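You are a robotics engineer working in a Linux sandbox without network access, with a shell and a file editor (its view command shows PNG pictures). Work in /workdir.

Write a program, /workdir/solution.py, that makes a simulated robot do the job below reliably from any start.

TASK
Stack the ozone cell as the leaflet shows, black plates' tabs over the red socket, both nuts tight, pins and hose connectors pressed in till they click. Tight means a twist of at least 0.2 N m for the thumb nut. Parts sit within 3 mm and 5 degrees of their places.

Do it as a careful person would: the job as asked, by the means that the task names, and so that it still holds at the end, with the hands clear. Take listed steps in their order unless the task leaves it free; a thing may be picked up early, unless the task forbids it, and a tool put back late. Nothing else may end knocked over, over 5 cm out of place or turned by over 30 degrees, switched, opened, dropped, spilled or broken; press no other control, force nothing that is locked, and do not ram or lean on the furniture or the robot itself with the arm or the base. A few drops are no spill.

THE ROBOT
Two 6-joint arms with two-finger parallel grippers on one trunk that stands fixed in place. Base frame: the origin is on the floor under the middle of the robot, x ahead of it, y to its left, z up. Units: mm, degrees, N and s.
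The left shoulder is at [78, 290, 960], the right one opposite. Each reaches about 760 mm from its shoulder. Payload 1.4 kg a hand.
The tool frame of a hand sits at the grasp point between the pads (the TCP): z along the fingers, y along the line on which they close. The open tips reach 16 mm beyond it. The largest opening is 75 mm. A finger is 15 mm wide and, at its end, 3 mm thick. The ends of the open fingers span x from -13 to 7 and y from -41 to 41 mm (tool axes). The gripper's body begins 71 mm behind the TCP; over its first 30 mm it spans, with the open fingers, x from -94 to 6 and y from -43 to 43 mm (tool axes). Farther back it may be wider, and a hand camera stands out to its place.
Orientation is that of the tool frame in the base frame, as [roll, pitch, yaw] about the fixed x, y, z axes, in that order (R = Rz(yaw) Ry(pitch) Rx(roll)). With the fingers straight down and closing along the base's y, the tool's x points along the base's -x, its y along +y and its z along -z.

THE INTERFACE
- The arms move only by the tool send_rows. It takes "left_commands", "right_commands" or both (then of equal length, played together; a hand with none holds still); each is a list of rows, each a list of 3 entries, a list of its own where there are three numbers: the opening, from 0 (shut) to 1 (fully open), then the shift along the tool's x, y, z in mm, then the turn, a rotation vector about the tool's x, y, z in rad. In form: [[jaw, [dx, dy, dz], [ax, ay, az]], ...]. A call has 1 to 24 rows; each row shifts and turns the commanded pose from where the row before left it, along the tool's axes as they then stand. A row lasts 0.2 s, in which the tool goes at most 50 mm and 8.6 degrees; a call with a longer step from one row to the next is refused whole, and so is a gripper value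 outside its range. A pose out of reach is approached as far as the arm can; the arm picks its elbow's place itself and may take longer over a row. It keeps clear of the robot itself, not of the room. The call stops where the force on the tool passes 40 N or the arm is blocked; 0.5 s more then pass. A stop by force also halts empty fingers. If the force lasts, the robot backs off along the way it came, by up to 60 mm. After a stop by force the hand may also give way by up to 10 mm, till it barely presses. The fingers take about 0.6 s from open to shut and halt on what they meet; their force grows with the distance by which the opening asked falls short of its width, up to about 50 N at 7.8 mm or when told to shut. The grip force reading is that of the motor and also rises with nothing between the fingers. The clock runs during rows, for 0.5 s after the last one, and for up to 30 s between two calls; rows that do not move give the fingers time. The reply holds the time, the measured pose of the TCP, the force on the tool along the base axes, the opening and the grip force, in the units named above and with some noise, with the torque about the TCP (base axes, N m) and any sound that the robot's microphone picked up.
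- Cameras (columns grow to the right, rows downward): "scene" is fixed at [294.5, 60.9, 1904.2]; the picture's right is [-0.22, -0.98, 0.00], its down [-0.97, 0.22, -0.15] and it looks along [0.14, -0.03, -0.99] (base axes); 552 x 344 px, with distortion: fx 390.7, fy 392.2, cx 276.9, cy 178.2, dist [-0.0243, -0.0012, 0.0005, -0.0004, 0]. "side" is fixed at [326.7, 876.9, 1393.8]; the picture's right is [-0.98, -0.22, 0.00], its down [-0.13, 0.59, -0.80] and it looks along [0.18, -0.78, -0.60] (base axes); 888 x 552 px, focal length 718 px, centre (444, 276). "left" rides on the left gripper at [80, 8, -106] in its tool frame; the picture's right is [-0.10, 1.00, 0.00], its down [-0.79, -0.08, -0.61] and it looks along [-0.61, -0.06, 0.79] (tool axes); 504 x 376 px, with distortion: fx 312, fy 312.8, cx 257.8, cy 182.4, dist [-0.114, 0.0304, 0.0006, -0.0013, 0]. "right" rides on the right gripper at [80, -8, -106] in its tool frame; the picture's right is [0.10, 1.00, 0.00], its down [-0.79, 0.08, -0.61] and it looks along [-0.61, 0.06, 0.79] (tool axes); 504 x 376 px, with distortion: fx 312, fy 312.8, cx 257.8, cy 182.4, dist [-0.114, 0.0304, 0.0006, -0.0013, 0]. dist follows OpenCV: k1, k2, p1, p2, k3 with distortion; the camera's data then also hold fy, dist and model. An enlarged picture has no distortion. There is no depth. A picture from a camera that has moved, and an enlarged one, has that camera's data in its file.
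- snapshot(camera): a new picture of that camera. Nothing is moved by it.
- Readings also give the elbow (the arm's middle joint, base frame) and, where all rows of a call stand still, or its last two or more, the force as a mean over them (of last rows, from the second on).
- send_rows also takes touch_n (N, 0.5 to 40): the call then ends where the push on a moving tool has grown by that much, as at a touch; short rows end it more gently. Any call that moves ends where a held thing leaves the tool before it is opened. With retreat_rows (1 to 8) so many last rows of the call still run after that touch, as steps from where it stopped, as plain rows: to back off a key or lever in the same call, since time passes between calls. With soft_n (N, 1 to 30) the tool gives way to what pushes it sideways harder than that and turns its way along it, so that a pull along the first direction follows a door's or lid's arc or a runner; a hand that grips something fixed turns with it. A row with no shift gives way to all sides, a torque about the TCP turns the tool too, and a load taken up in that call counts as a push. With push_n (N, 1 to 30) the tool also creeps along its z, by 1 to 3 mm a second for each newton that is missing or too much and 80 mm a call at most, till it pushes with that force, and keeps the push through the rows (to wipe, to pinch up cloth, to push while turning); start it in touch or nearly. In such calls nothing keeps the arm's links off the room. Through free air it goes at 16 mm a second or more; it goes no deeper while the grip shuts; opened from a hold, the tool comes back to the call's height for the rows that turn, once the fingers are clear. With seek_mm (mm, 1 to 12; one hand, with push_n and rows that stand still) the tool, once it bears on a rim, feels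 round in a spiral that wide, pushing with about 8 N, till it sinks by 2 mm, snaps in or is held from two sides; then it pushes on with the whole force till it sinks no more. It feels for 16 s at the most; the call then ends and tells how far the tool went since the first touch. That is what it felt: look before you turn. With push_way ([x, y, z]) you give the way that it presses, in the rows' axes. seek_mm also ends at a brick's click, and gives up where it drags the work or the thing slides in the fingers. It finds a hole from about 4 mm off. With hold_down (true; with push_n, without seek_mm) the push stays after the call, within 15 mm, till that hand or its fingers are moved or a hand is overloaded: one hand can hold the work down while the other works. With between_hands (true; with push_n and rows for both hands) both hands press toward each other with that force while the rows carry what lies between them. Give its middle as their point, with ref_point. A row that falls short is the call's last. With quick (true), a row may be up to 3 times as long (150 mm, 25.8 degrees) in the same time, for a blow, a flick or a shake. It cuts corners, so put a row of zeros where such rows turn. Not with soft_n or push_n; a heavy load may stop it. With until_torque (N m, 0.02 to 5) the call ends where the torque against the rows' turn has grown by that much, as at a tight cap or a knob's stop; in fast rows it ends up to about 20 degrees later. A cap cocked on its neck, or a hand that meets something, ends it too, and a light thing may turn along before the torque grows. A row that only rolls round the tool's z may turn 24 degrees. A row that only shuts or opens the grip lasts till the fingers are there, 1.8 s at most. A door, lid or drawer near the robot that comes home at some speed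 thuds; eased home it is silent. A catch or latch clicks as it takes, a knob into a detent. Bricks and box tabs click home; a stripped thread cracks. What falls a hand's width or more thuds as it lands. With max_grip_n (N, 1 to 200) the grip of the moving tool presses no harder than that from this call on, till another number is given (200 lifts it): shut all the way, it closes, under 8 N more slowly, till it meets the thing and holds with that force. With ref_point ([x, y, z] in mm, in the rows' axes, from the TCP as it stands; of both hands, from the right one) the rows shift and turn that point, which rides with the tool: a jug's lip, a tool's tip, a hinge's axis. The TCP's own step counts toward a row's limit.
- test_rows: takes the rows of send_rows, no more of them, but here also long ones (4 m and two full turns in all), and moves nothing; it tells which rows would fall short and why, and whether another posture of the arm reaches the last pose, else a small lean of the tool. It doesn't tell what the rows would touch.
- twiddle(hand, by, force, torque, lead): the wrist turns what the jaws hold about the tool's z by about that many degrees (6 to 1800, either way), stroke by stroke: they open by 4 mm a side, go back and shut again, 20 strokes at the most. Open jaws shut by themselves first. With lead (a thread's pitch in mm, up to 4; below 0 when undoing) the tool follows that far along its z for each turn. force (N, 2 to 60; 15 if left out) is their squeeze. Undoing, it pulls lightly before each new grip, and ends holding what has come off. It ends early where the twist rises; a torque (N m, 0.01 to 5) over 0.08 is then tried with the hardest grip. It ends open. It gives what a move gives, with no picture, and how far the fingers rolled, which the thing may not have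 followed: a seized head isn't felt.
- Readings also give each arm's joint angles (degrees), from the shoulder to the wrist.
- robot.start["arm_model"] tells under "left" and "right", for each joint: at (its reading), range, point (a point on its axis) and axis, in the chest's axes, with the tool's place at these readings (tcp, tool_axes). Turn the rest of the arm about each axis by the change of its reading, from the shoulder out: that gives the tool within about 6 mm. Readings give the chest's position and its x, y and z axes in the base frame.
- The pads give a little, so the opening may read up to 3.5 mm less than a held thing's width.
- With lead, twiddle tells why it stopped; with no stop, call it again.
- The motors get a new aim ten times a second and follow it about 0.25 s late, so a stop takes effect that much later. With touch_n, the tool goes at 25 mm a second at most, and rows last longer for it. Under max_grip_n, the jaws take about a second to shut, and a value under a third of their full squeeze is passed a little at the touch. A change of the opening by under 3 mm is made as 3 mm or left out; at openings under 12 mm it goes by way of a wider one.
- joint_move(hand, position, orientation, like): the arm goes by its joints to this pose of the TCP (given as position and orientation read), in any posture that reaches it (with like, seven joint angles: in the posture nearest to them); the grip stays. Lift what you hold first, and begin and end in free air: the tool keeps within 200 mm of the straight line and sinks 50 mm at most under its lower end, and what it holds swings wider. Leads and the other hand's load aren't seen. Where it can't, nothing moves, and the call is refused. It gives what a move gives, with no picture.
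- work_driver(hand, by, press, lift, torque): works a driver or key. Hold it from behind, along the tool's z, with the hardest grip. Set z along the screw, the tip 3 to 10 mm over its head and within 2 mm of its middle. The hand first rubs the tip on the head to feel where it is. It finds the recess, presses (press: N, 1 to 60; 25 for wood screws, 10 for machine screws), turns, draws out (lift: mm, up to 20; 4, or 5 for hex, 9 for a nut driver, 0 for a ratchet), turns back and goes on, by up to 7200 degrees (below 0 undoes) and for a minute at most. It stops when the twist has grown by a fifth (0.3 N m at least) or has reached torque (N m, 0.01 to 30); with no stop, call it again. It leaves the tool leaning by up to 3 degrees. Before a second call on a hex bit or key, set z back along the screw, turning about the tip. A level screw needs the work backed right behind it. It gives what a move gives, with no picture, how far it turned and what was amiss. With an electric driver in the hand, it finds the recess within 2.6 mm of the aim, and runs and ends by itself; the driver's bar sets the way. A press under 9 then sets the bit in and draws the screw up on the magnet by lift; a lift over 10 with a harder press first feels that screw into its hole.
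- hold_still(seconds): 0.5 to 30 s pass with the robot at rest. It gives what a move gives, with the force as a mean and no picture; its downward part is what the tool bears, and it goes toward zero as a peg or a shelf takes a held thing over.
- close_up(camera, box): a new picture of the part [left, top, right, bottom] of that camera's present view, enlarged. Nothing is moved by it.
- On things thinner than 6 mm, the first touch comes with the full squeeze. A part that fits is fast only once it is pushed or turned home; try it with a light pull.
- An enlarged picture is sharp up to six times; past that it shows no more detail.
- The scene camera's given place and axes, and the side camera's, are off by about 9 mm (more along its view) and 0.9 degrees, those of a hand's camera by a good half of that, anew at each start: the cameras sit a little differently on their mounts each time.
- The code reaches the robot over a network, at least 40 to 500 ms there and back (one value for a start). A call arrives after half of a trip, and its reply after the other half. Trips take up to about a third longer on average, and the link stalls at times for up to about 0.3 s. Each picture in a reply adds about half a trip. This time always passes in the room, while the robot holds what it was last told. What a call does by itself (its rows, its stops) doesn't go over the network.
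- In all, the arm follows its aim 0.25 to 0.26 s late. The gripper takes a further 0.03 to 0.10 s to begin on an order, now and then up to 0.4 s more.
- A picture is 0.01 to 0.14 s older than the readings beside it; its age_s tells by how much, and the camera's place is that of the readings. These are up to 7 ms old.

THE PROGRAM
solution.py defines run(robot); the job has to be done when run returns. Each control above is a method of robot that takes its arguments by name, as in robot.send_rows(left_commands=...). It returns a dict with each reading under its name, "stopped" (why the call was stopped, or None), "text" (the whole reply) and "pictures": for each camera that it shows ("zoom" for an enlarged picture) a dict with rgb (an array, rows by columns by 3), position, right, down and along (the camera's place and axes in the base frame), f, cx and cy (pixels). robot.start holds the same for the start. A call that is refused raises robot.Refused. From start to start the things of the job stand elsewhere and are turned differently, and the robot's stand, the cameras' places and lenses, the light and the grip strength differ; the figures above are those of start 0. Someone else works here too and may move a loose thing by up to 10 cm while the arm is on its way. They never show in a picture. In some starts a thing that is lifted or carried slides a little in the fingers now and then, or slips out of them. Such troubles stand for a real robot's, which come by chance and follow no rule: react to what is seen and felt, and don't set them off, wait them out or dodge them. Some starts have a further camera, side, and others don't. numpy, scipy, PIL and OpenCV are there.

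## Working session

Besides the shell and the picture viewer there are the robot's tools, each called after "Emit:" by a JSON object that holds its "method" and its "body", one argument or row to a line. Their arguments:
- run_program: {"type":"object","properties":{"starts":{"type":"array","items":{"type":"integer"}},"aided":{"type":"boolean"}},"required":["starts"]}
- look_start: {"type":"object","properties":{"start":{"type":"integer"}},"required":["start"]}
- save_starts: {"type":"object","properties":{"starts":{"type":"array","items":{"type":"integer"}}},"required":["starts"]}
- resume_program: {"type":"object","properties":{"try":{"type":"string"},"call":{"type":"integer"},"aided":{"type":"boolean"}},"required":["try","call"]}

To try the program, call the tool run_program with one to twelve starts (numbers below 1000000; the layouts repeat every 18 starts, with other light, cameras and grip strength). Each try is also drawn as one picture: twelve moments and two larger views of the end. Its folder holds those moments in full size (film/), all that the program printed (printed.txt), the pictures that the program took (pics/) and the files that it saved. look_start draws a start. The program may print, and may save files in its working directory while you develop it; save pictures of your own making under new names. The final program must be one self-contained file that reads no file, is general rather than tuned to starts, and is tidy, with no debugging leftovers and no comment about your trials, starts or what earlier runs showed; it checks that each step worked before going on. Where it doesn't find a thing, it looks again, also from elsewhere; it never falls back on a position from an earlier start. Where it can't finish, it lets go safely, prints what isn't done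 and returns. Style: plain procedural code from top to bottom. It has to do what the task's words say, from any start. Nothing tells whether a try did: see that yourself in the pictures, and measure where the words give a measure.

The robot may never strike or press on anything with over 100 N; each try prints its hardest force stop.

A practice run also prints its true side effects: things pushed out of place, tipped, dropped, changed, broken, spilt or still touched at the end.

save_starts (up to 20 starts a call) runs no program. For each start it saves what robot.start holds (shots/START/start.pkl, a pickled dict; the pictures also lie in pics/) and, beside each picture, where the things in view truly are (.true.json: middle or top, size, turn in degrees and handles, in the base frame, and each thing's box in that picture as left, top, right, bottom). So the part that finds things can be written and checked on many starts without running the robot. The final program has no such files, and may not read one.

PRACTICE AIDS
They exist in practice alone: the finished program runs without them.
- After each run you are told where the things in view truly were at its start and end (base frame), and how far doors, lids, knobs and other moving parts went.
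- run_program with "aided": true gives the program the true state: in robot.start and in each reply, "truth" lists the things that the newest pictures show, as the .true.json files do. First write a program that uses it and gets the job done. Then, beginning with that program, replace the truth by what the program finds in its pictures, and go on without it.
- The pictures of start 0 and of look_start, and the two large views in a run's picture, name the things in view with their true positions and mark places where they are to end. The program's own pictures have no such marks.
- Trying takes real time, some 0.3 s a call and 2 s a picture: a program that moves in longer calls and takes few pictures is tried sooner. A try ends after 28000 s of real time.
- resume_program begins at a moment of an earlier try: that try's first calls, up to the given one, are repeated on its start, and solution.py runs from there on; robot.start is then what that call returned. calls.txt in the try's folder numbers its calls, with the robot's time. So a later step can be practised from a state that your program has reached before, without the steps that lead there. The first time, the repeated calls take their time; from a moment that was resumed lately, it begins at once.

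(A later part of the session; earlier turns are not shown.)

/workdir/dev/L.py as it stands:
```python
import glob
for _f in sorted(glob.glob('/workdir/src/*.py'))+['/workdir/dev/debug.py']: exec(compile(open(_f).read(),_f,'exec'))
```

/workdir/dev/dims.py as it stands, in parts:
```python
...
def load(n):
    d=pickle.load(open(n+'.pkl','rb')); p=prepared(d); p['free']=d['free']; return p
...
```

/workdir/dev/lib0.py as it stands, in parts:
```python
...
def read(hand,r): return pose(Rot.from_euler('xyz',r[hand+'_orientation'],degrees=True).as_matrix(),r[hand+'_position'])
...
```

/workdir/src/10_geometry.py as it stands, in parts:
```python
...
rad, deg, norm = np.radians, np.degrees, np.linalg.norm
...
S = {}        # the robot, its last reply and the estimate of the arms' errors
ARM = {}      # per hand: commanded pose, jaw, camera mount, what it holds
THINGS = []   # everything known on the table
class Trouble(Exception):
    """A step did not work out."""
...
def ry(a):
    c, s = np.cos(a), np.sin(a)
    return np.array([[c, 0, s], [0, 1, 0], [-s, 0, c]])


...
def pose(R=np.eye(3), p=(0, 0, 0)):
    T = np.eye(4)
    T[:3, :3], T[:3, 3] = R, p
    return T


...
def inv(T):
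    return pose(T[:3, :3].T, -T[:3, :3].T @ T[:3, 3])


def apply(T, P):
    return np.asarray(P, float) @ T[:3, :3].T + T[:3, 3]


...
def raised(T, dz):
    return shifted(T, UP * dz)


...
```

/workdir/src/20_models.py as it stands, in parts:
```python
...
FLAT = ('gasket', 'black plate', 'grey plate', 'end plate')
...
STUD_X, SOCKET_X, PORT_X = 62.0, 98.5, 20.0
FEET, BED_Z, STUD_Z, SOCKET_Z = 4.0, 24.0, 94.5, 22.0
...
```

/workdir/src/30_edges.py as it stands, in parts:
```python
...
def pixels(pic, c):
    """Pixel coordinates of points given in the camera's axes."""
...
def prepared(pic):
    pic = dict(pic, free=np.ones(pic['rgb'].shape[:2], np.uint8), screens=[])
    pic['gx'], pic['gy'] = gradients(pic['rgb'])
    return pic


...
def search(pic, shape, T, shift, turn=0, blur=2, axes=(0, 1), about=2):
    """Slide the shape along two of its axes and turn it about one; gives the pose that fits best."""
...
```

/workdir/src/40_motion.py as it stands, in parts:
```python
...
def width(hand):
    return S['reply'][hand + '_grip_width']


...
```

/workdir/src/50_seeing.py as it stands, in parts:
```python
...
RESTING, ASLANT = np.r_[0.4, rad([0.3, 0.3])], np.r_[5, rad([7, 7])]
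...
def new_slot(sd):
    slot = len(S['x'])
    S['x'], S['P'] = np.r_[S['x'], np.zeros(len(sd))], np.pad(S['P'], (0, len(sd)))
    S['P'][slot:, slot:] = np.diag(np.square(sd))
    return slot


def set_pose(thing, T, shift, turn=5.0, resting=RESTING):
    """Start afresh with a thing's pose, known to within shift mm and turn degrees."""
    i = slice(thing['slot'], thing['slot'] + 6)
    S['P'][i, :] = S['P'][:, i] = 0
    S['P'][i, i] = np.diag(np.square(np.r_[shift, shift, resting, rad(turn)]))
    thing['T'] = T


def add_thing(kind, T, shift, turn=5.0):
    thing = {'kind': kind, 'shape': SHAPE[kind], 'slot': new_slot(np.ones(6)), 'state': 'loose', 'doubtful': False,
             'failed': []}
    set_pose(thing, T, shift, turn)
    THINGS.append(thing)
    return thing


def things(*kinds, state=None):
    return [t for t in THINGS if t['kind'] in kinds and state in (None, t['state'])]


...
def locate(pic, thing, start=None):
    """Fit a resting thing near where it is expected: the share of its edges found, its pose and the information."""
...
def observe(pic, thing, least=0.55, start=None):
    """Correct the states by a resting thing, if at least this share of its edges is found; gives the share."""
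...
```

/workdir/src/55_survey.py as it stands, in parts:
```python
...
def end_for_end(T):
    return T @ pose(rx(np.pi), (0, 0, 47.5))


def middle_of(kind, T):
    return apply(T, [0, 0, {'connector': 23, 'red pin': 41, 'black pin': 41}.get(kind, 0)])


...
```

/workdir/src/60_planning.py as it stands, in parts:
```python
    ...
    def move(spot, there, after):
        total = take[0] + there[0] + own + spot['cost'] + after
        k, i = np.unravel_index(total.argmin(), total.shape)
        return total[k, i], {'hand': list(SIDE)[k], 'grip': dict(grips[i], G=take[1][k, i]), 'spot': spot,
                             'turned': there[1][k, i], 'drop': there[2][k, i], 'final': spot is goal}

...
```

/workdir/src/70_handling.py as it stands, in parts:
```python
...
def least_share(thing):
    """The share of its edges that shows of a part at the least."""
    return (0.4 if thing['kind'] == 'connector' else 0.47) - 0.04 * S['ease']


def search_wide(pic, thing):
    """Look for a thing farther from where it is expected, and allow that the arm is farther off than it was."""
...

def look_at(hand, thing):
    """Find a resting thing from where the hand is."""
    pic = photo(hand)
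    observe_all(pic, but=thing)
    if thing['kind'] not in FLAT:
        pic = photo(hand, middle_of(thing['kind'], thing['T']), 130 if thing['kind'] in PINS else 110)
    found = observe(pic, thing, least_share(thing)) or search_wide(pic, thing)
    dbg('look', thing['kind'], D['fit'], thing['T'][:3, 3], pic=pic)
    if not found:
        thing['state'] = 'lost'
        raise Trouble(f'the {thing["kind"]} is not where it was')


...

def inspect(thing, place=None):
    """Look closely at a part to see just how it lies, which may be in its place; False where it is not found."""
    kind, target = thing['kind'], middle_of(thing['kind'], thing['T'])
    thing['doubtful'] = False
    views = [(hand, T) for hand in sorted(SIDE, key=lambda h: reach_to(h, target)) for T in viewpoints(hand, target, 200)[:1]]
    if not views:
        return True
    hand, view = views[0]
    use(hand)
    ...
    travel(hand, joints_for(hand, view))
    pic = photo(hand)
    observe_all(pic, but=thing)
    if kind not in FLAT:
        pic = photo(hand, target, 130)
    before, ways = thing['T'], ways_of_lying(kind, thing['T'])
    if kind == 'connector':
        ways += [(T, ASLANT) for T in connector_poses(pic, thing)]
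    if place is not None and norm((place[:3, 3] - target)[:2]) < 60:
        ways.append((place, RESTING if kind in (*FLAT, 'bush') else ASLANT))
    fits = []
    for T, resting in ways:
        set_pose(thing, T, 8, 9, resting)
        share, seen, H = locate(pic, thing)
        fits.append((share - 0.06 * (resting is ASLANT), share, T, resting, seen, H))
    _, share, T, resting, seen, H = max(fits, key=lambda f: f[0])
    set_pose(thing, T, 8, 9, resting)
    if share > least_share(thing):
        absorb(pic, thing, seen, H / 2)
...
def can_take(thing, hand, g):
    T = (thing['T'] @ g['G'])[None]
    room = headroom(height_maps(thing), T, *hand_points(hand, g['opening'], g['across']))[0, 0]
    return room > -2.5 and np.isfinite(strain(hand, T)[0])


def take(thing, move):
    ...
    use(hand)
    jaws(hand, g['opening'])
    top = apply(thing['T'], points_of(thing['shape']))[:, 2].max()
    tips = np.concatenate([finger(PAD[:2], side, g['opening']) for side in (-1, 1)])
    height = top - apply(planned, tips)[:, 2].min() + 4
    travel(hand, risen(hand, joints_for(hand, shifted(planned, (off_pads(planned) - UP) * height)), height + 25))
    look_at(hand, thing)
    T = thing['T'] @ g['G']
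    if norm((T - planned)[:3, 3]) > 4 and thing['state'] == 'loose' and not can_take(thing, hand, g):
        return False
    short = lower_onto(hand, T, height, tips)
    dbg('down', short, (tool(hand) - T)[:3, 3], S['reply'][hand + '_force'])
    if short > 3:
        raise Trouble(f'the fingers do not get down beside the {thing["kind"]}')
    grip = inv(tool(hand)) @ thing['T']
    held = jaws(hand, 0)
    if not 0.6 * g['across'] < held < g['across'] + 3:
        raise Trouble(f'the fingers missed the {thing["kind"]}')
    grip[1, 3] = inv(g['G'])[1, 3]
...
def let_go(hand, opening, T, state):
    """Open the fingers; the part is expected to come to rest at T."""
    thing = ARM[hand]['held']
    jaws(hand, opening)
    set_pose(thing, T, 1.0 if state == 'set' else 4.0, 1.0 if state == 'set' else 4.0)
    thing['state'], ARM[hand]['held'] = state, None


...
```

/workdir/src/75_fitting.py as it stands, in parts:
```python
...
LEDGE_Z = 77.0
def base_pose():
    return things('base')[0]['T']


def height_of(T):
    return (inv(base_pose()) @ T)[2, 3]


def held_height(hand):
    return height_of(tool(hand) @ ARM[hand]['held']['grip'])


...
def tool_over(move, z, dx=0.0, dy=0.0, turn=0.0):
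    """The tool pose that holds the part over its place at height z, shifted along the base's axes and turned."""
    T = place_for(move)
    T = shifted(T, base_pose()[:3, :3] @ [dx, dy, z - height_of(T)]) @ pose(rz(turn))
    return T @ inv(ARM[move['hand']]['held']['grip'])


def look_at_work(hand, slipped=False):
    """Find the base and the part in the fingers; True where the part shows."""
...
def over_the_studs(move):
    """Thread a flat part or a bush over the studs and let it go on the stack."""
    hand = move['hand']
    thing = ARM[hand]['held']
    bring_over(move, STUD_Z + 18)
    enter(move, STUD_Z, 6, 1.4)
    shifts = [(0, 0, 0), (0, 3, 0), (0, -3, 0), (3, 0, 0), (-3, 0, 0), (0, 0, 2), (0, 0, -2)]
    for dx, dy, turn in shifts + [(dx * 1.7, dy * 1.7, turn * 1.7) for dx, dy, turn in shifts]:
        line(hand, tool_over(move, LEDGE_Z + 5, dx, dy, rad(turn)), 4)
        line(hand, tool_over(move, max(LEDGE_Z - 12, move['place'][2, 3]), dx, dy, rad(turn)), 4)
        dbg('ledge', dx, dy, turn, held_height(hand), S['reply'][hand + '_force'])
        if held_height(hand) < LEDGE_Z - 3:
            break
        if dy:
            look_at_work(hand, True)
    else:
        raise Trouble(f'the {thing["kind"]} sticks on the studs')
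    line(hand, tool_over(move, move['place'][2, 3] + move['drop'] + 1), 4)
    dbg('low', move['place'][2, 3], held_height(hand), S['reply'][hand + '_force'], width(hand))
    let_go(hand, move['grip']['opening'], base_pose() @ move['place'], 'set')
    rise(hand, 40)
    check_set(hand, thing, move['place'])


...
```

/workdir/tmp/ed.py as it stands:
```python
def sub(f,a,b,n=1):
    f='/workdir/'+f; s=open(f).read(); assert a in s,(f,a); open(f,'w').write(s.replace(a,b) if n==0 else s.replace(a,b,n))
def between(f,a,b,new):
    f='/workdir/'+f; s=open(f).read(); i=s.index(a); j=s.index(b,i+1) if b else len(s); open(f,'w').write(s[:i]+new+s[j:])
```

View /workdir/tmp/a.png

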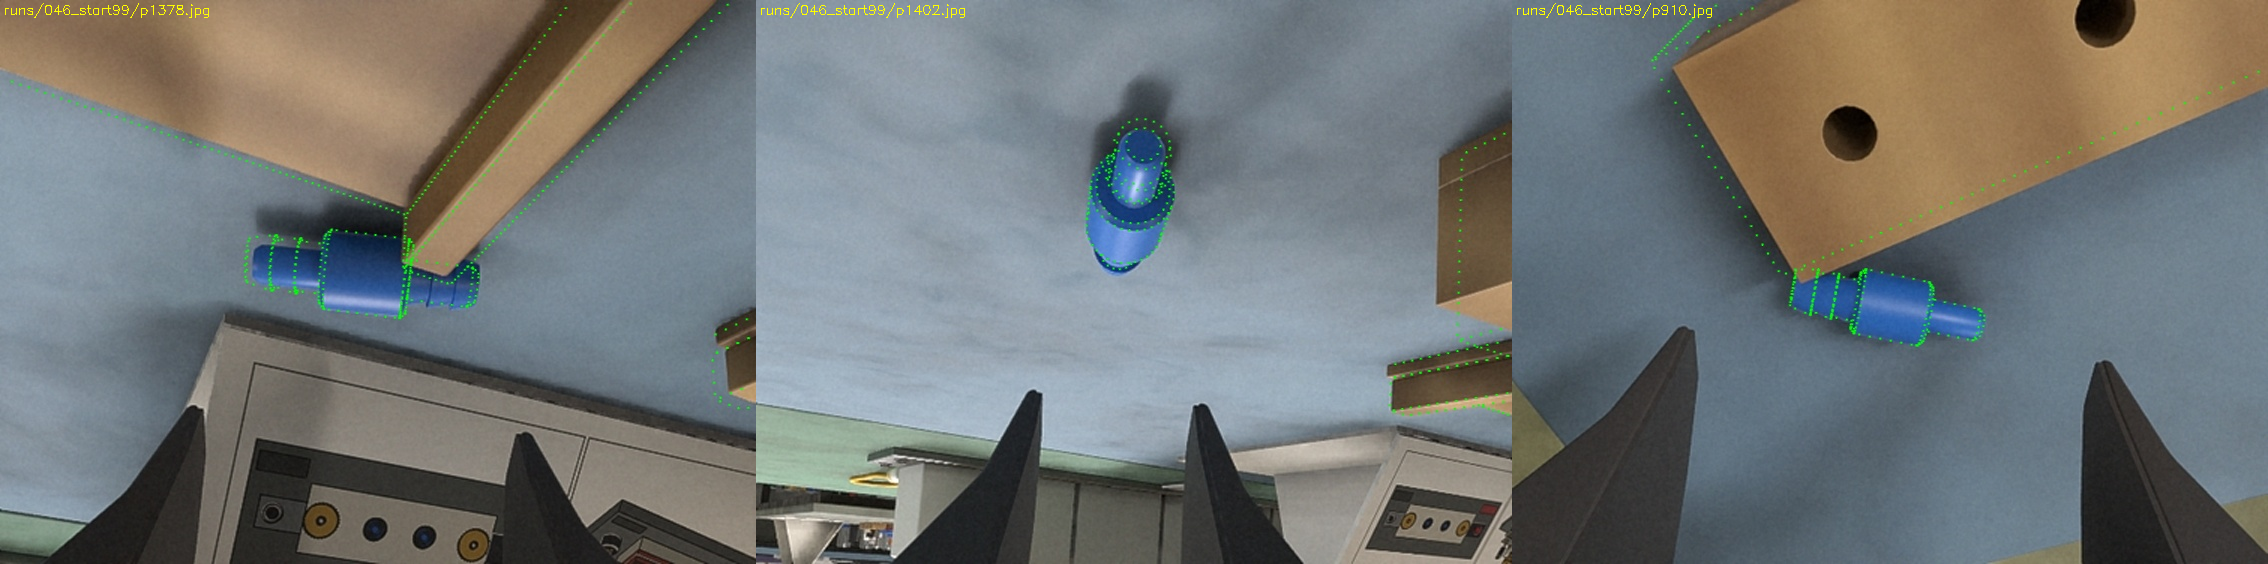

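```bash
cd /workdir && cat > dev/f1.py <<'EOF'
# offline: share of a connector's edges, as fitted and end for end, in all 'look connector' pictures
exec(open('/workdir/dev/L.py').read())
import re,os,sys,glob
def dbg(*a,**k): pass
for run in sorted(glob.glob('runs/04[56]_start*')):
  out=[]
  for line in open(run+'/log.txt'):
    m=re.search(r'look connector \(([\d.]+) .*<(p\d+)>',line)
    if not m: continue
    d=pickle.load(open(f'{run}/{m[2]}.pkl','rb')); C=d['C']; free=d['free']; pic=prepared(d); pic['free']=free
    S.clear(); S.update(x=np.zeros(0),P=np.zeros((0,0)),ease=0); new_slot(np.ones(21)*1e-3); THINGS.clear(); ARM.update(left={'slot':6},right={'slot':6})
    camera_of=lambda p:(C,np.zeros((6,len(S['x']))))
    for k,T in d['things']: add_thing(k,C@T,1)
    t=min(things('connector'),key=lambda t:norm(pixels(pic,apply(inv(C),middle_of('connector',t['T'])))-[252,188]))
    if abs(t['T'][2,2])>0.7: continue
    T=t['T']; r=[]
    for U in (T,end_for_end(T)):
        set_pose(t,U,3,3,np.r_[1.5,rad([2,2])]); r.append(locate(pic,t)[0])
    out.append('%s %.2f/%.2f%s'%(m[2],*r,'!' if r[1]>r[0]-0.05 else ''))
  print(run[5:],'  '.join(out))
EOF
time python3 dev/f1.py; sed -n 319,345p runs/046_start99/log.txt | cut -c1-130; sed -n 431,452p runs/046_start99/log.txt | cut -c1-130; grep -n "connector" src/20_models.py
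```

```text
045_start73 
045_start74 
045_start75 p971 0.75/0.51  p1001 0.62/0.52  p1063 0.64/0.64!
045_start76 p899 0.83/0.38  p921 0.85/0.40  p946 0.73/0.37  p971 0.65/0.55  p1018 0.60/0.43  p1039 0.64/0.55
045_start77 p991 0.66/0.34  p1065 0.75/0.33  p1092 0.63/0.56
045_start78 p975 0.63/0.28  p1052 0.80/0.44  p1081 0.65/0.52
045_start79 p981 0.58/0.33  p1089 0.68/0.31  p1111 0.63/0.52
045_start82 p897 0.65/0.26  p921 0.65/0.27  p946 0.67/0.34  p977 0.62/0.54  p1043 0.63/0.24
045_start83 p860 0.67/0.36  p891 0.00/0.00!  p924 0.77/0.47  p952 0.66/0.61  p994 0.61/0.33
045_start84 p995 0.56/0.30  p1074 0.60/0.38  p1098 0.63/0.53
045_start87 p090 0.63/0.41  p993 0.69/0.59  p1046 0.58/0.30
045_start88 p800 0.56/0.32  p854 0.76/0.45  p880 0.56/0.26
046_start101 p962 0.65/0.36  p991 0.59/0.39  p1051 0.60/0.40  p1077 0.60/0.38  p1106 0.65/0.37  p1130 0.66/0.62!
046_start103 p123 0.76/0.42  p1058 0.60/0.47  p1094 0.72/0.46  p1120 0.62/0.53
046_start104 p951 0.63/0.54  p979 0.66/0.59  p1019 0.59/0.50
046_start107 p1028 0.68/0.32  p1102 0.71/0.46
046_start90 p1006 0.53/0.29  p1026 0.58/0.24  p1048 0.65/0.29  p1104 0.61/0.33
046_start91 p077 0.74/0.44  p806 0.61/0.53  p864 0.68/0.59  p893 0.64/0.60!
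046_start92 p090 0.64/0.36
046_start93 p943 0.64/0.46  p972 0.65/0.55  p1032 0.64/0.36  p1057 0.58/0.50
046_start94 p998 0.64/0.38  p1018 0.62/0.60!  p1077 0.00/0.00!  p1106 0.61/0.50
046_start95 p1004 0.68/0.34  p1084 0.77/0.37  p1111 0.65/0.56
046_start98 p771 0.62/0.49  p835 0.64/0.45  p855 0.64/0.43  p877 0.59/0.27  p913 0.63/0.62!
046_start99 p915 0.67/0.47  p938 0.63/0.46  p1134 0.58/0.26  p1324 0.63/0.55  p1378 0.39/0.62!  p1402 0.52/0.77!
942 down 0.29 [2.3 -2.6 0.3] (-1.10 -0.80 1.80)
950 base (end plate base) (0.81 127 1.65) [-0.5 0. 0.8 1.5 0.8 -2.4] <p950>
951 held connector (0.62 0.62) 377 [-1.4 0.1 -0.6 -0.1 -0.1 0. ] 14.1
951 near <p951>
952 over [18.4 -0.5 102. ] tilt[-0. 0.3] F[-0.1 0.1 -1.1] 
955 land 0 0.00 0.00 0.27 [20.1 -0.2 74.7] tilt[-0. 0.5] F[0.5 0.1 -1.2] 14.1
956 push 3 [20.5 -0.6 73.4] tilt[0.2 1. ] F[2.6 -0.8 3.9]
957 push 6 [21.1 -0.2 70.9] tilt[0. 0.8] F[-0. -0.3 5.9]
958 push 8 [21.5 0.2 70. ] tilt[0.1 0.8] F[-0.7 -0.2 7.8]
959 push 0 [19.8 -1.6 73.6] tilt[0.5 2.6] F[3.1 -2.4 0.5]
960 base (end plate base) (0.75 143 1.06) [-0.5 0.1 0.8 1.4 0.8 -2.4] <p960>
961 held connector (0.65 0.66) 354 [0.1 0. 0.1 -0. -0.7 0. ] 14.1
961 near <p961>
961 at [20.4 -0. 75.5] tilt[0.2 2.1] F[3.1 -2.4 0.5]
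964 land 1 0.00 0.00 0.18 [20.3 -0.2 73.8] tilt[0.2 0.7] F[-1.5 -0.8 0.8] 14.1
965 push 3 [20.3 -0.7 72.1] tilt[-0. 1.] F[2.6 -0.1 2.6]
966 push 6 [21.3 0.2 68.8] tilt[-0.3 0.5] F[0.6 -1. 5.1]
967 push 8 [21.1 0.2 67.3] tilt[-0.3 0.2] F[-3. 0.7 8.4]
968 push 0 [20.1 -0.7 73.8] tilt[0.8 2.6] F[-2.5 1.4 0.6]
968 at [20.4 -0.3 74.7] tilt[0.8 2.6] F[-2.5 1.4 0.6]
973 land 2 -0.50 -0.50 0.45 [19.7 -0.3 75.8] tilt[0.1 0.9] F[-3.1 1.4 1.7] 14.1
974 push 3 [20.4 0.4 73.5] tilt[-0.1 0.4] F[-4.1 -0. 3.2]
975 push 6 [21.2 0.2 69.4] tilt[-0.4 0.7] F[1.1 -0.7 6.3]
976 push 8 [21.6 0.6 68.1] tilt[-0.4 0.4] F[-3.5 1.2 9.7]
977 push 0 [20.3 -0.2 74.1] tilt[0.5 2.3] F[-3.3 0.5 1.8]
977 at [20.5 -0. 74.7] tilt[0.5 2.3] F[-3.3 0.5 1.8]
982 land 3 -0.25 -1.00 0.40 [19.8 -2.2 77.7] tilt[0.1 1.1] F[-3.2 0.7 1.6] 14.1
1137 down -0.08 [0. 1.2 -0.1] (-2.00 3.10 0.90)
1145 base (end plate base) (0.52 75 2.14) [0.2 -0.3 -1.2 -4.1 0.3 -1.1] <p1145>
1146 held connector (0.52 0.54) 504 [-0.9 -0.3 2.9 -0.5 0.2 0.7] 14.7
1146 near <p1146>
1147 over [18.3 0. 108.7] tilt[0. 0.7] F[-0.6 -1.4 0.6] 
1151 land 0 0.00 0.00 0.32 [19.9 -0.9 75.6] tilt[-0.3 1. ] F[-0.2 0.3 1.6] 14.7
1152 push 3 [20.1 -0.7 75.3] tilt[-0.3 0.8] F[0.4 0.9 2.6]
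1153 push 6 [20.3 -0.1 75. ] tilt[-0.5 0.6] F[-0.9 0.8 6.3]
1154 push 8 [20.5 0.2 74.7] tilt[-0.5 0.4] F[0.4 1.5 7.5]
1155 push 0 [19.6 -1.6 76. ] tilt[-0.1 0.9] F[-1.5 0.4 -0.4]
1156 base (end plate) (0.78 327 1.09) [0.3 -0.4 -1. -4.3 0.3 -1.2] <p1156>
1157 held connector (0.59 0.60) 446 [-0.3 -0.1 0.4 0.2 0.1 -0.1] 14.7
1157 near <p1157>
1157 at [20.5 -2. 76.1] tilt[0.3 0.9] F[-1.5 0.4 -0.4]
1165 land 1 -0.25 0.75 0.44 [19.5 -0.2 75.7] tilt[-0.1 0.8] F[1. 1.1 2.1] 14.7
1166 push 3 [19.9 -0. 75.5] tilt[-0.1 0.3] F[0.1 -1. 1.2]
1167 push 6 [19.6 0.3 75.1] tilt[-0.2 0.1] F[-0.7 -0.9 4.8]
1168 push 8 [19.9 0.5 74.9] tilt[-0.2 0.1] F[0.1 0.1 8.2]
1169 push 0 [19. -1.2 76.1] tilt[0.1 0.5] F[0.4 0.5 -0.6]
1169 at [19. -1.2 76. ] tilt[0.1 0.5] F[0.4 0.5 -0.6]
1175 land 2 -0.25 1.75 0.48 [19.7 1.5 75.5] tilt[-0. 1.] F[0.2 0.7 1.6] 14.7
1176 push 3 [19.9 1.8 75.4] tilt[-0.2 0.8] F[-0.7 0.5 3.9]
21:PLUGS = PINS + ('connector',)
48:    'connector': [rod(0, 3, 0, 1.3, top=4), rod(0, 4, 1.3, 14, False), rod(0, 7, 14, 15, top=8), rod(0, 8, 15, 31, False),
real	0m26.270s
user	0m24.353s
sys	0m1.250s
```

```bash
cd /workdir && cat > tmp/st.py <<'EOF'
import re,glob,sys
kind=sys.argv[1]
R=[]
for run in sorted(glob.glob('runs/04[2-9]_start*')+glob.glob('runs/05*_start*')):
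    try: L=open(run+'/log.txt').read().split('\n')
    except: continue
    for i,l in enumerate(L):
        m=re.search(r'^\d+ move '+kind+r' \[.*\] ([lr])\[w(\d+) (-?\d+)/(-?\d+)>(-?\d+)/(-?\d+) d\d+\]$',l.strip())
        if not m: continue
        n=0;p=0;res='?'
        for k in L[i+1:]:
            if ' land ' in k: n+=1
            if ' peck ' in k: p+=1
            if 'TROUBLE' in k: res='T:'+k.split('TROUBLE')[1][:32]; break
            if ' left ' in k and re.search(r'left (True|False)',k): res='ok'; break
            if ' move ' in k: res='replan'; break
        if n: R.append((int(m[5]),m[1],n,p,res,run[5:]))
R.sort()
import itertools
for lean,g in itertools.groupby(R,key=lambda r:r[0]):
    print(lean,' '.join('%s%d%s%s'%(r[1],r[2],'+%d'%r[3] if r[3] else '','' if r[4]=='ok' else '!') for r in g))
EOF
python3 tmp/st.py connector; echo; python3 tmp/st.py '\w+ pin'
```

```text
-65 r1 r12!
-60 r1
-50 r1 r2
-45 l1 l1 l1 l1 l1 l1 l1 l1 l1 l1 l2 l3 l4 r1 r1 r1 r1 r2 r3 r6! r9!
-40 l1 l1 l1 l1 l2
55 l1 l1 l1 l12! r3 r5
60 r1 r3
65 r1 r2
70 r1 r2
75 r1

-55 l1+2 l1+2 l1+3
-50 l1+2
-45 l1+2 l1+2
15 r1+2 r1+2
20 r1+2 r1+2 r1+2 r1+2 r1+2 r1+2 r1+3 r1+3 r1+4 r1+7
25 r1+2 r1+2 r1+2
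30 r1+2 r1+2 r1+3
35 r1+2 r1+2
40 r1+2 r1+2 r1+2
45 r1+2 r1+4 r1+6 r1+10 r1+14 r1+15! r1+15!
50 l1+2 l1+2 l1+2 r1+7 r1+15! r1+15! r1+15! r1+15
55 l1+2 r1+2
60 r1+14! r1+15!
70 l1+2
80 l1+1!
```

```bash
cd /workdir && cat > tmp/st2.py <<'EOF'
import re,glob,sys
R=[]
for run in sorted(glob.glob('runs/04[2-9]_start*')):
    try: L=open(run+'/log.txt').read().split('\n')
    except: continue
    kind=None
    for i,l in enumerate(L):
        m=re.search(r'^\d+ move ([a-z ]+) \[.* d(\d+)\]',l)
        if m: kind,d=m[1],int(m[2])
        if ' ledge ' in l: led=l.split(' ledge ')[1]
        m=re.search(r' low ([\d.]+) ([\d.]+) \((\S+) (\S+) (\S+)\)',l)
        if m and (float(m[2])>67 or float(m[2])-float(m[1])-d-1>3) and kind!='bush':
            R.append((float(m[2]),float(m[2])-float(m[1])-d-1,kind,d,m[5],led[:48],run[5:]))
for r in sorted(R)[::-1][:28]: print('%.1f over %.1f'%r[:2],*r[2:])
print(len(R))
EOF
python3 tmp/st2.py; grep -n "ledge" runs/046_start92/log.txt | tail -2; sed -n '/ 73.3/,+12p' runs/046_start92/log.txt | cut -c1-170
```

```text
131:373 ledge 0 3 0 68.1 (0.50 0.40 1.10)
142:401 ledge 0 0 0 73.3 (-0.60 0.10 1.80)
401 ledge 0 0 0 73.3 (-0.60 0.10 1.80)
402 low 57.0 72.5 (-0.90 1.60 2.10) 51.3
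405 set 0.00 [-0. 0. 0. -0. 0. 0.] <p405>
409 inspect end plate (0.00 0.98 0.92 0.92 -0.06 0.41 0.43 0.92 0.92 0.92 0.92 0.93 0.27) [500. 40.1 757. ] [0. 0. 1.] <p409>
409 TROUBLE no end plate can be reached 
411 aim left [0.5 -1.7 2.8 0.3 -0.1 -0.1]
415 aim right [0.7 0.2 1.3 -0. 0.1 -0. ]
422 TROUBLE no end plate can be reached 
423 aim left [1.2 -0.2 1.9 0. 0.3 0.1]
426 aim right [1.5 0.3 2. 0. 0.4 0. ]
433 TROUBLE no end plate can be reached 
436 aim left [1. -0.1 1.3 0. 0. 0. ]
439 aim right [1.1 -0.4 1.5 0. 0. 0.1]Traceback (most recent call last):
  File "/workdir/tmp/st2.py", line 12, in <module>
    if m and (float(m[2])>67 or float(m[2])-float(m[1])-d-1>3) and kind!='bush':
                                                        ^
NameError: name 'd' is not defined. Did you mean: 'id'?
```

```bash
cd /workdir && cat src/40_motion.py; sed -n 1,60p src/20_models.py
```

```text
# ---------------------------------------------------------------- moving the arms

# How far friction keeps a moving joint behind its aim, how far off it can hold a resting one,
# and how stiff the joints are (N mm per rad).
FRICTION = rad([0.18, 0.75, 0.25, 0.22, 0.22, 0.24])
STICTION = rad([0.3, 0.9, 0.75, 0.5, 0.45, 0.4])
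STIFFNESS = np.array([80e3, 80e3, 80e3, 10e3, 10e3, 10e3])
# Joints come to rest most evenly when they always make their last motion the same way.
LAST_WAY = np.array([1, 1, 1, -1, 1, 1])
SHOULDER = np.eye(6)[1]


def ask(name, **arguments):
    try:
        return getattr(S['robot'], name)(**arguments)
    except S['robot'].Refused as refusal:
        raise Refused(f'{name} was refused: {refusal}') from None


def call(name, **arguments):
    S['reply'] = ask(name, **arguments)
    heard = ' '.join(line for line in S['reply']['text'].split('\n') if 'heard' in line)
    S['snapped'] = 'snap' in heard or 'click' in heard or S['snapped'] and 'pop' not in heard
    return S['reply']


def pose_from(position, angles):
    return pose(Rotation.from_euler('xyz', angles, degrees=True).as_matrix(), position)


def reading(hand):
    return pose_from(S['reply'][hand + '_position'], S['reply'][hand + '_orientation'])


def read_joints(hand):
    q = inverse(hand, reading(hand))
    if np.isnan(q).any():
        a, s = rad(S['reply'][hand + '_joint angles']), SIDE[hand]
        q = np.array([-s * a[0], a[1], a[3], a[4], -s * (a[5] - np.pi / 2), -s * a[6]])
    return q


def offsets(hand):
    """How far the joints truly stand from their readings."""
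    x = S['x'][ARM[hand]['slot']:][:12]
    return x[:6] + x[6:]


def shift_of(hand):
    """How far the shoulder truly stands from its given place."""
    return S['x'][ARM[hand]['slot'] + 12:][:3]


def true_pose(hand, q):
    return shifted(forward(hand, q + offsets(hand)), shift_of(hand))


def true_joints(hand, T):
    """The readings at which the tool truly has this pose, or these poses; NaN where out of reach."""
    return inverse(hand, pose(p=-shift_of(hand)) @ T) - offsets(hand)


def tool(hand):
    """Where the tool truly is."""
    return true_pose(hand, read_joints(hand))


def aim(hand):
    """Where the tool is truly meant to be."""
    return true_pose(hand, ARM[hand]['q'])


def joints_for(hand, T):
    q = true_joints(hand, T)
    if not ((q > JOINT_LOW) & (q < JOINT_HIGH)).all():
        raise Trouble('a pose is out of reach')
    return q


def width(hand):
    return S['reply'][hand + '_grip_width']


def resync(hand):
    ARM[hand].update(q=read_joints(hand), sent=reading(hand), way=np.zeros(6), push=np.zeros(6), adrift=True)


def aim_anew(hand):
    """Rows only add to the robot's aim. Give it a whole one, where the arm stands, to know again just what it is."""
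    position = np.round(S['reply'][hand + '_position'] + 4 * UP, 1).tolist()
    angles = np.round(S['reply'][hand + '_orientation'], 1).tolist()
    try:
        call('joint_move', hand=hand, position=position, orientation=angles, like=list(S['reply'][hand + '_joint angles']))
    except Refused:
        dbg('REFUSED aim')
        return
    dbg('aim', hand, twist(inv(pose_from(position, angles)) @ reading(hand)) * [1, 1, 1, 57, 57, 57])
    resync(hand)
    ARM[hand].update(sent=pose_from(position, angles), trim=np.zeros(6), adrift=False)


def rows_to(hand, q):
    """Rows that take the arm on to the joint aim q, making up for sag and friction."""
    arm, rows = ARM[hand], []
    arm['way'] = np.clip(arm['way'] + 4 * (q - arm['q']) / FRICTION, -1, 1)
    arm['q'] = q
    goal = forward(hand, q + arm['trim'] + arm['push'] + FRICTION * arm['way'])
    whole = twist(inv(arm['sent']) @ goal)
    for left in range(int(max(norm(whole[:3]) / 49, deg(norm(whole[3:])) / 8.4)) + 1, 0, -1):
        # The robot takes rows to 0.1 mm and 0.01 degrees; what is cut off goes into the next row.
        move = twist(inv(arm['sent']) @ goal) / left
        move = np.r_[move[:3].round(1), rad(deg(move[3:]).round(2))]
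        rows.append([arm['jaw'], move[:3].tolist(), move[3:].tolist()])
        arm['sent'] = nudged(arm['sent'], move)
    return rows


def play(hand, path, pace=1.0, **options):
    """Send the arm through joint aims, in rows short enough."""
    rows = []
    for q in path:
        last = ARM[hand]['q']
        a, b = forward(hand, last), forward(hand, q)
        n = int(max(norm((b - a)[:3, 3]) / 42, deg(np.abs(q - last).max()) / 7, deg(norm(twist(inv(a) @ b)[3:])) / 7) / pace) + 1
        for k in range(1, n + 1):
            rows += rows_to(hand, last + (q - last) * k / n)
    for i in range(0, len(rows), 24):
        send(hand, rows[i:i + 24], **options)


def send(hand, rows, **options):
    reply = call('send_rows', **{hand + '_commands': rows}, **options)
    stopped = reply['stopped'] or 'short' in reply['text'] and 'it fell short'
    if stopped:
        resync(hand)
        raise Stopped(f'the {hand} arm was stopped: {stopped}')


def passable(hand, path):
    """Whether the robot finds these joint aims clear of its own body."""
    poses = [ARM[hand]['sent']] + [forward(hand, q) for q in path]
    moves = [twist(inv(a) @ b) for a, b in zip(poses, poses[1:])]
    rows = [[ARM[hand]['jaw'], move[:3].tolist(), move[3:].tolist()] for move in moves]
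    return 'short' not in ask('test_rows', **{hand + '_commands': rows})['text']


def jaws(hand, opening, force=200):
    ARM[hand]['jaw'] = float(np.clip(opening / 75, 0, 1))
    send(hand, [[ARM[hand]['jaw'], [0, 0, 0], [0, 0, 0]]], max_grip_n=force)
    return width(hand)


def line(hand, T, step=8.0):
    """Go straight to T in steps of about so many mm, slowing down at the end."""
    A = aim(hand)
    way, turn = (T - A)[:3, 3], rotvec(A[:3, :3].T @ T[:3, :3])
    n = int(max(norm(way) / step, deg(norm(turn)) / 5)) + 1
    speeds = np.r_[np.ones(n), 0.7, 0.45, 0.25, 0.1, 0]
    play(hand, [joints_for(hand, pose(A[:3, :3] @ rotm(turn * s), A[:3, 3] + way * s))
                for s in np.cumsum(speeds) / speeds.sum()])


def retrim(hand, share=1.0, most=rad([0.6, 1.8, 1.8, 1.6, 1.4, 1.0])):
    """Aim further by what the joints now fall short."""
    arm = ARM[hand]
    arm['trim'] = np.clip(arm['trim'] + share * (arm['q'] - read_joints(hand)), -most, most)


def swung(hand, q, dz):
    """These joints with only the shoulder turned, so that the tool rises by about dz."""
    return q - SHOULDER * dz / reach_to(hand, forward(hand, q)[:3, 3])


def risen(hand, q, dz):
    """These joints with the tool straight higher by dz where the arm reaches that, else swung higher."""
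    up = true_joints(hand, raised(true_pose(hand, q), dz))
    return up if (up > JOINT_LOW + rad([3, 3, 8, 3, 3, 3])).all() and (up < JOINT_HIGH - rad(3)).all() else swung(hand, q, dz)


def rise(hand, dz, step=8.0):
    q, n = ARM[hand]['q'], int(dz / step) + 1
    top = risen(hand, q, dz)
    play(hand, [q + (top - q) * min(k / n, 1) for k in range(1, n + 3)])


def landing_miss(hand, T, points):
    """By how much points that ride with the tool would miss their places at T, if only the shoulder went on."""
    q, goal = read_joints(hand), apply(T, points)
    for _ in range(2):
        q = swung(hand, q, (goal - apply(true_pose(hand, q), points))[:, 2].mean())
    return (apply(true_pose(hand, q), points) - goal)[:, :2]


def hover(hand, T, height, points, tolerance, tries=6):
    """Come to rest so that the shoulder alone, going down by height, takes the tool to T."""
    q = swung(hand, joints_for(hand, T), height)
    back = q - 2 * STICTION * LAST_WAY
    for k in range(tries):
        play(hand, [back] * 3 + [q + (back - q) * (1 - s) ** 2 for s in np.arange(1, 13) / 12] + [q], pace=0.4)
        miss = norm(landing_miss(hand, T, points), axis=1).max()
        if miss < tolerance * (1 + 0.15 * k) and abs((q - read_joints(hand))[1]) < rad(0.5):
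            break
        retrim(hand, 0.9 / (1 + 0.6 * k))
    return miss


def sink(hand, depth, step=2.0):
    """Go down by the shoulder alone."""
    q, n = ARM[hand]['q'], int(depth / step) + 1
    play(hand, [swung(hand, q, -depth * min(k / n, 1)) for k in range(1, n + 2)])


def bear_down(hand, q, force, point):
    """Aim the joints beyond q, so that this point of the tool presses down with about this force."""
    arm, rows = ARM[hand], []
    lever = true_pose(hand, q)[:3, :3] @ point
    start, before = arm['q'], arm['push']
    after = -force * carried(jacobian(hand, q + offsets(hand)), lever)[2] / STIFFNESS
    for share in (0.4, 0.8, 1, 1, 1):
        arm['push'] = before + share * (after - before)
        rows += rows_to(hand, start + share * (q - start))
    send(hand, rows)
# ---------------------------------------------------------------- shapes of the parts

def box(x0, x1, y0, y1, z0, z1, foot=True):
    return 'box', np.array([x0, y0, z0], float), np.array([x1, y1, z1], float), foot


def rod(x, r, z0, z1, foot=True, top=None):
    return 'rod', x, 0.0, r, z0, z1, foot, r if top is None else top


def ring(x, y, r, z):
    return 'ring', x, y, r, z


def frame(x0, x1, y0, y1, z):
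    return 'frame', x0, x1, y0, y1, z


FLAT = ('gasket', 'black plate', 'grey plate', 'end plate')
PINS = ('red pin', 'black pin')
PLUGS = PINS + ('connector',)
THICK = dict(zip(FLAT, (5.0, 2.0, 2.0, 12.0)))
STUD_X, SOCKET_X, PORT_X = 62.0, 98.5, 20.0
FEET, BED_Z, STUD_Z, SOCKET_Z = 4.0, 24.0, 94.5, 22.0

PLATE = ([box(-75, 75, -26, 26, 0, 2), box(74, 109, -12, 12, 0, 2), ring(SOCKET_X, 0, 5, 2)]
         + [ring(x, 0, 4, 2) for x in (-STUD_X, STUD_X)]
         + [ring(x, y, 3, 2) for x in (-36, -12, 12, 36) for y in (-8, 8)])
PIN = [rod(0, 1.8, 0, 2.5, top=3), rod(0, 3, 2.5, 58, False), rod(0, 6, 58, 59.5, top=7.5), rod(0, 7.5, 59.5, 80, False),
       rod(0, 7.5, 80, 82, False, 5.5)]
SHAPE = {
    'gasket': [box(-75, 75, -26, 26, 0, 5), frame(-46, 46, -16, 16, 5),
               ring(STUD_X, 0, 4, 5), ring(-STUD_X, 0, 4, 5)],
    'black plate': PLATE,
    'grey plate': PLATE,
    'end plate': [box(-75, 75, -26, 26, 0, 12)]
    + [s for k in (-1, 1) for s in (ring(k * STUD_X, 0, 4, 12), rod(k * PORT_X, 9, 12, 18),
                                    ring(k * PORT_X, 0, 4.3, 18))],
    'base': [box(-119.4, 119.4, -49.7, 49.7, 0, 10), box(-75, 75, -26, 26, 10, BED_Z)]
    + [s for k in (-1, 1) for s in (rod(k * STUD_X, 3, BED_Z, 77), rod(k * STUD_X, 3, 77, 93, False),
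                                    rod(k * STUD_X, 3, 93, STUD_Z, False, 2), rod(k * SOCKET_X, 10, 10, SOCKET_Z),
                                    ring(k * SOCKET_X, 0, 3.2, SOCKET_Z),
                                    frame(k * SOCKET_X - 18, k * SOCKET_X + 18, 29, 43, 10.2))],
    'bush': [rod(0, 8.8, 0, 9.9), ring(0, 0, 3.6, 10)],
    'nut': [rod(0, 8, 0, 5.2), rod(0, 13, 5.2, 15.3), rod(0, 13, 15.3, 16, False, 12.4), ring(0, 0, 3.2, 16)],
    'red pin': PIN,
    'black pin': PIN,
    'connector': [rod(0, 3, 0, 1.3, top=4), rod(0, 4, 1.3, 14, False), rod(0, 7, 14, 15, top=8), rod(0, 8, 15, 31, False),
                  rod(0, 8, 31, 32, False, 7), rod(0, 5, 32, 37.2, False), rod(0, 5.6, 37.2, 42.3, top=4.6),
                  rod(0, 5.6, 42.3, 47.5, top=4.5), ring(0, 0, 2.9, 47.5)],
    'stack': [box(-75, 75, -26, 26, 0, 75), box(-109, 109, -12, 12, 0, 52)],
    'holder': [box(-100, 100, -22.5, 22.5, 0, 35)],
    'rack': [box(-59, 59, -156, 156, 0, 5), box(-59, -49, -156, 156, 5, 17), box(49, 59, -156, 156, 5, 17)],
    'small rack': [box(-59, 59, -32, 32, 0, 5), box(-59, -49, -32, 32, 5, 17), box(49, 59, -32, 32, 5, 17)],
}

# Corners of a finger: x, thickness outward from the pad, z.
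FINGER = np.array([[6, 0, 16], [7.4, 1.9, 14.6], [8.3, 6.4, -13.5], [7.6, 24.9, -55],
                   [-8.7, 0, 16.8], [-36.3, 0, -30]])
FINGER_EDGES = [(0, 1), (1, 2), (2, 3), (0, 4), (4, 5)]
```

```bash
cd /workdir && grep -n " move " runs/046_start92/log.txt | tail -3; sed -i 's/ d(\\d+)\\]/ d(\\d+)\\]/; s/\^\\d+ move (\[a-z \]+) \\\[/^\\d+ move ([a-z ]+?) \\[/' tmp/st2.py; sed -i 's/^R=\[\]/R=[];d=0;led=""/' tmp/st2.py;  python3 tmp/st2.py
```

```text
112:319 move grey plate [524.2 -243.5 757.1] r[w52 30/0>30/0 d5]
123:346 move gasket [612.6 -37.3 757. ] r[w10 40/0>40/0 d5]
135:377 move end plate [648.5 146.8 739.7] l[w52 45/0>45/0 d0]
74.8 over 4.8 None 0 1.60 0 0 0 69.8 (1.40 1.10 2.00) 042_start63
73.9 over 3.9 None 0 -0.80 0 0 0 71.4 (-0.20 0.00 0.30) 042_start54
73.5 over 20.5 None 0 3.40 0 -3 0 73.3 (-0.50 1.20 3.30) 042_start66
72.9 over 2.9 None 0 -0.30 0 0 0 73.1 (-0.60 -0.20 0.80) 042_start62
72.8 over 2.8 None 0 -1.00 0 0 0 72.5 (-0.60 0.50 0.60) 042_start71
72.6 over 2.6 None 0 -0.50 0 0 0 71.4 (-0.50 -1.00 0.70) 042_start61
72.5 over 14.5 end plate 0 2.10 0 0 0 73.3 (-0.60 0.10 1.80) 046_start92
72.5 over 2.5 None 0 -0.30 0 0 0 70.4 (-1.30 0.60 1.10) 042_start66
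72.4 over 15.4 grey plate 6 1.50 0 3 0 73.2 (1.30 -1.00 2.80) 045_start75
72.2 over 2.2 None 0 -0.30 0 0 0 70.8 (-0.70 -0.40 1.00) 042_start71
72.1 over 2.1 None 0 0.40 0 0 0 71.2 (0.30 0.20 1.10) 042_start58
72.1 over 2.1 None 0 -1.00 0 0 0 70.5 (1.00 0.50 -0.20) 042_start62
72.1 over 2.1 None 0 -0.20 0 0 0 69.3 (-0.70 -0.20 0.30) 042_start63
71.8 over 1.8 None 0 0.10 0 3 0 71.3 (0.00 0.40 0.40) 042_start58
71.8 over 1.8 None 0 -0.10 0 0 0 70.0 (0.20 -0.50 0.80) 042_start54
71.4 over 1.4 None 0 0.00 0 0 0 71.0 (-0.20 -0.60 0.40) 042_start65
71.4 over 1.4 None 0 -0.80 0 0 0 71.6 (-0.90 0.50 -0.40) 042_start61
71.3 over 1.3 None 0 0.10 0 0 0 70.7 (-0.50 0.10 0.90) 042_start67
71.2 over 1.2 None 0 1.10 0 3 0 71.3 (-0.10 -1.40 0.70) 042_start68
71.1 over 1.1 None 0 0.00 0 0 0 70.9 (0.40 -0.90 0.70) 042_start55
70.9 over 0.9 None 0 -0.30 0 3 0 70.9 (-1.50 1.10 0.80) 042_start66
70.8 over 0.8 None 0 0.40 0 3 0 71.9 (-0.10 0.60 1.20) 042_start65
70.6 over 0.6 None 0 -0.40 0 3 0 71.7 (0.20 0.10 0.50) 042_start67
70.3 over 0.3 None 0 -0.70 0 0 0 70.0 (-0.80 0.10 1.00) 042_start55
69.2 over -0.8 None 0 0.10 0 0 0 68.2 (0.40 -1.30 1.20) 042_start68
64.2 over 3.2 grey plate 10 -1.10 0 0 0 68.1 (-1.10 0.40 -0.70) 045_start79
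63.4 over 3.4 gasket 7 0.00 0 0 0 66.8 (-1.40 0.90 -0.10) 046_start90
63.3 over 12.3 None 0 -0.80 0 0 0 64.6 (-0.30 -0.60 -0.90) 042_start55
207
```

```bash
cd /workdir && cp -r src tmp/src_046 && cat > tmp/e.py <<'EOF'
import sys; sys.path.insert(0,'tmp')
from ed import *
f='src/75_fitting.py'
between(f,"    shifts = [(0, 0, 0), (0, 3, 0)","    let_go(hand, move['grip']['opening'], base_pose() @ move['place'], 'set')",'''    low = move['place'][2, 3] + move['drop'] + 1
    shifts = [(0, 0, 0), (0, 3, 0), (0, -3, 0), (3, 0, 0), (-3, 0, 0), (0, 0, 2), (0, 0, -2)]
    for dx, dy, turn in shifts + [(dx * 1.7, dy * 1.7, turn * 1.7) for dx, dy, turn in shifts]:
        line(hand, tool_over(move, LEDGE_Z + 5, dx, dy, rad(turn)), 4)
        line(hand, tool_over(move, max(LEDGE_Z - 12, move['place'][2, 3]), dx, dy, rad(turn)), 4)
        dbg('ledge', dx, dy, turn, held_height(hand), S['reply'][hand + '_force'])
        if held_height(hand) < LEDGE_Z - 3:
            line(hand, tool_over(move, low), 4)
            dbg('low', move['place'][2, 3], held_height(hand), S['reply'][hand + '_force'], width(hand))
            if thing['kind'] == 'bush' or held_height(hand) < max(LEDGE_Z - 8, low + 3):
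                break
        if dy:
            look_at_work(hand, True)
    else:
        raise Trouble(f'the {thing["kind"]} sticks on the studs')
''')
f='src/70_handling.py'
sub(f,'''    if place is not None and norm((place[:3, 3] - target)[:2]) < 60:
        ways.append((place, RESTING if kind in (*FLAT, 'bush') else ASLANT))
''','''    off = np.inf if place is None else norm((place[:3, 3] - target)[:2])
    if off < 25 and kind in FLAT:
        ways = ways_of_hanging(place)
    if off < 60:
        ways.append((place, RESTING if kind in (*FLAT, 'bush') else ASLANT))
''')
sub(f,'''def inspect(thing, place=None):''','''def ways_of_hanging(place):
    """Poses of a flat part that has hung up on the studs on the way to its place."""
    gap = LEDGE_Z - height_of(place)
    ways = [raised(place, gap / 2) @ pose(ry(side * gap / 2 / STUD_X)) for side in (-1, 1)]
    return [(T, ASLANT) for T in ways + [raised(place, z - height_of(place)) for z in (LEDGE_Z, STUD_Z)]]


def inspect(thing, place=None):''')
sub(f,'''def look_at(hand, thing):''','''def check_way_round(pic, thing):
    """A lying connector looks much alike from both ends; turn it round where that fits clearly better."""
    T, share = thing['T'], locate(pic, thing)[0]
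    thing['T'] = end_for_end(T)
    if locate(pic, thing)[0] < max(share + 0.1, 0.55):
        thing['T'] = T


def look_at(hand, thing):''')
sub(f,'''    found = observe(pic, thing, least_share(thing)) or search_wide(pic, thing)
''','''    if thing['kind'] == 'connector' and thing['state'] == 'loose':
        check_way_round(pic, thing)
    found = observe(pic, thing, least_share(thing)) or search_wide(pic, thing)
''')
sub(f,'''    if norm((T - planned)[:3, 3]) > 4 and thing['state'] == 'loose' and not can_take(thing, hand, g):
        return False
''','''    turned, moved = T[:3, 1] @ planned[:3, 1] < 0, norm((T - planned)[:3, 3]) > 4
    if turned or moved and thing['state'] == 'loose' and not can_take(thing, hand, g):
        return False
''')
EOF
python3 tmp/e.py && cat tmp/ed.py && sed -n '/^def over_the_studs/,/^# -----/p' src/75_fitting.py | head -32; grep -n "TROUBLE\|STOP\|topped" runs/046_start107/log.txt | cut -c1-200
```

```text
def sub(f,a,b,n=1):
    f='/workdir/'+f; s=open(f).read(); assert a in s,(f,a); open(f,'w').write(s.replace(a,b) if n==0 else s.replace(a,b,n))
def between(f,a,b,new):
    f='/workdir/'+f; s=open(f).read(); i=s.index(a); j=s.index(b,i+1) if b else len(s); open(f,'w').write(s[:i]+new+s[j:])
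def over_the_studs(move):
    """Thread a flat part or a bush over the studs and let it go on the stack."""
    hand = move['hand']
    thing = ARM[hand]['held']
    bring_over(move, STUD_Z + 18)
    enter(move, STUD_Z, 6, 1.4)
    low = move['place'][2, 3] + move['drop'] + 1
    shifts = [(0, 0, 0), (0, 3, 0), (0, -3, 0), (3, 0, 0), (-3, 0, 0), (0, 0, 2), (0, 0, -2)]
    for dx, dy, turn in shifts + [(dx * 1.7, dy * 1.7, turn * 1.7) for dx, dy, turn in shifts]:
        line(hand, tool_over(move, LEDGE_Z + 5, dx, dy, rad(turn)), 4)
        line(hand, tool_over(move, max(LEDGE_Z - 12, move['place'][2, 3]), dx, dy, rad(turn)), 4)
        dbg('ledge', dx, dy, turn, held_height(hand), S['reply'][hand + '_force'])
        if held_height(hand) < LEDGE_Z - 3:
            line(hand, tool_over(move, low), 4)
            dbg('low', move['place'][2, 3], held_height(hand), S['reply'][hand + '_force'], width(hand))
            if thing['kind'] == 'bush' or held_height(hand) < max(LEDGE_Z - 8, low + 3):
                break
        if dy:
            look_at_work(hand, True)
    else:
        raise Trouble(f'the {thing["kind"]} sticks on the studs')
    let_go(hand, move['grip']['opening'], base_pose() @ move['place'], 'set')
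    rise(hand, 40)
    check_set(hand, thing, move['place'])


# ---------------------------------------------------------------- the thumb nuts
63:193 TROUBLE the grey plate does not show in the fingers 
75:233 TROUBLE the grey plate does not show in the fingers 
228:708 TEXT stopped in row 15 (left hand): the torque grew by the amount asked; the commanded pose is now the measured one
229:709 TEXT stopped in row 4 (left hand): the torque grew by the amount asked; the commanded pose is now the measured one
259:845 TEXT stopped in row 23 (right hand): the torque grew by the amount asked; the commanded pose is now the measured one
261:851 TEXT stopped in row 4 (right hand): the torque grew by the amount asked; the commanded pose is now the measured one
262:852 TEXT stopped in row 5 (right hand): the torque grew by the amount asked; the commanded pose is now the measured one
265:870 TEXT stopped in row 3 (left hand): the torque grew by the amount asked; the commanded pose is now the measured one
266:871 TEXT stopped in row 19 (left hand): the torque grew by the amount asked; the commanded pose is now the measured one
375:1051 TEXT stopped in row 5 (right hand): the arm was blocked; the commanded pose is now the measured one
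383:1064 TEXT stopped in row 5 (right hand): the arm was blocked; the commanded pose is now the measured one
385:1066 TEXT stopped in row 5 (right hand): the arm was blocked; the commanded pose is now the measured one
430:1150 TEXT heard: snap / stopped in row 5 (left hand): the force on the tool passed its limit at 40 N (the readings are from after the stop); the commanded pose is now the measured one
```

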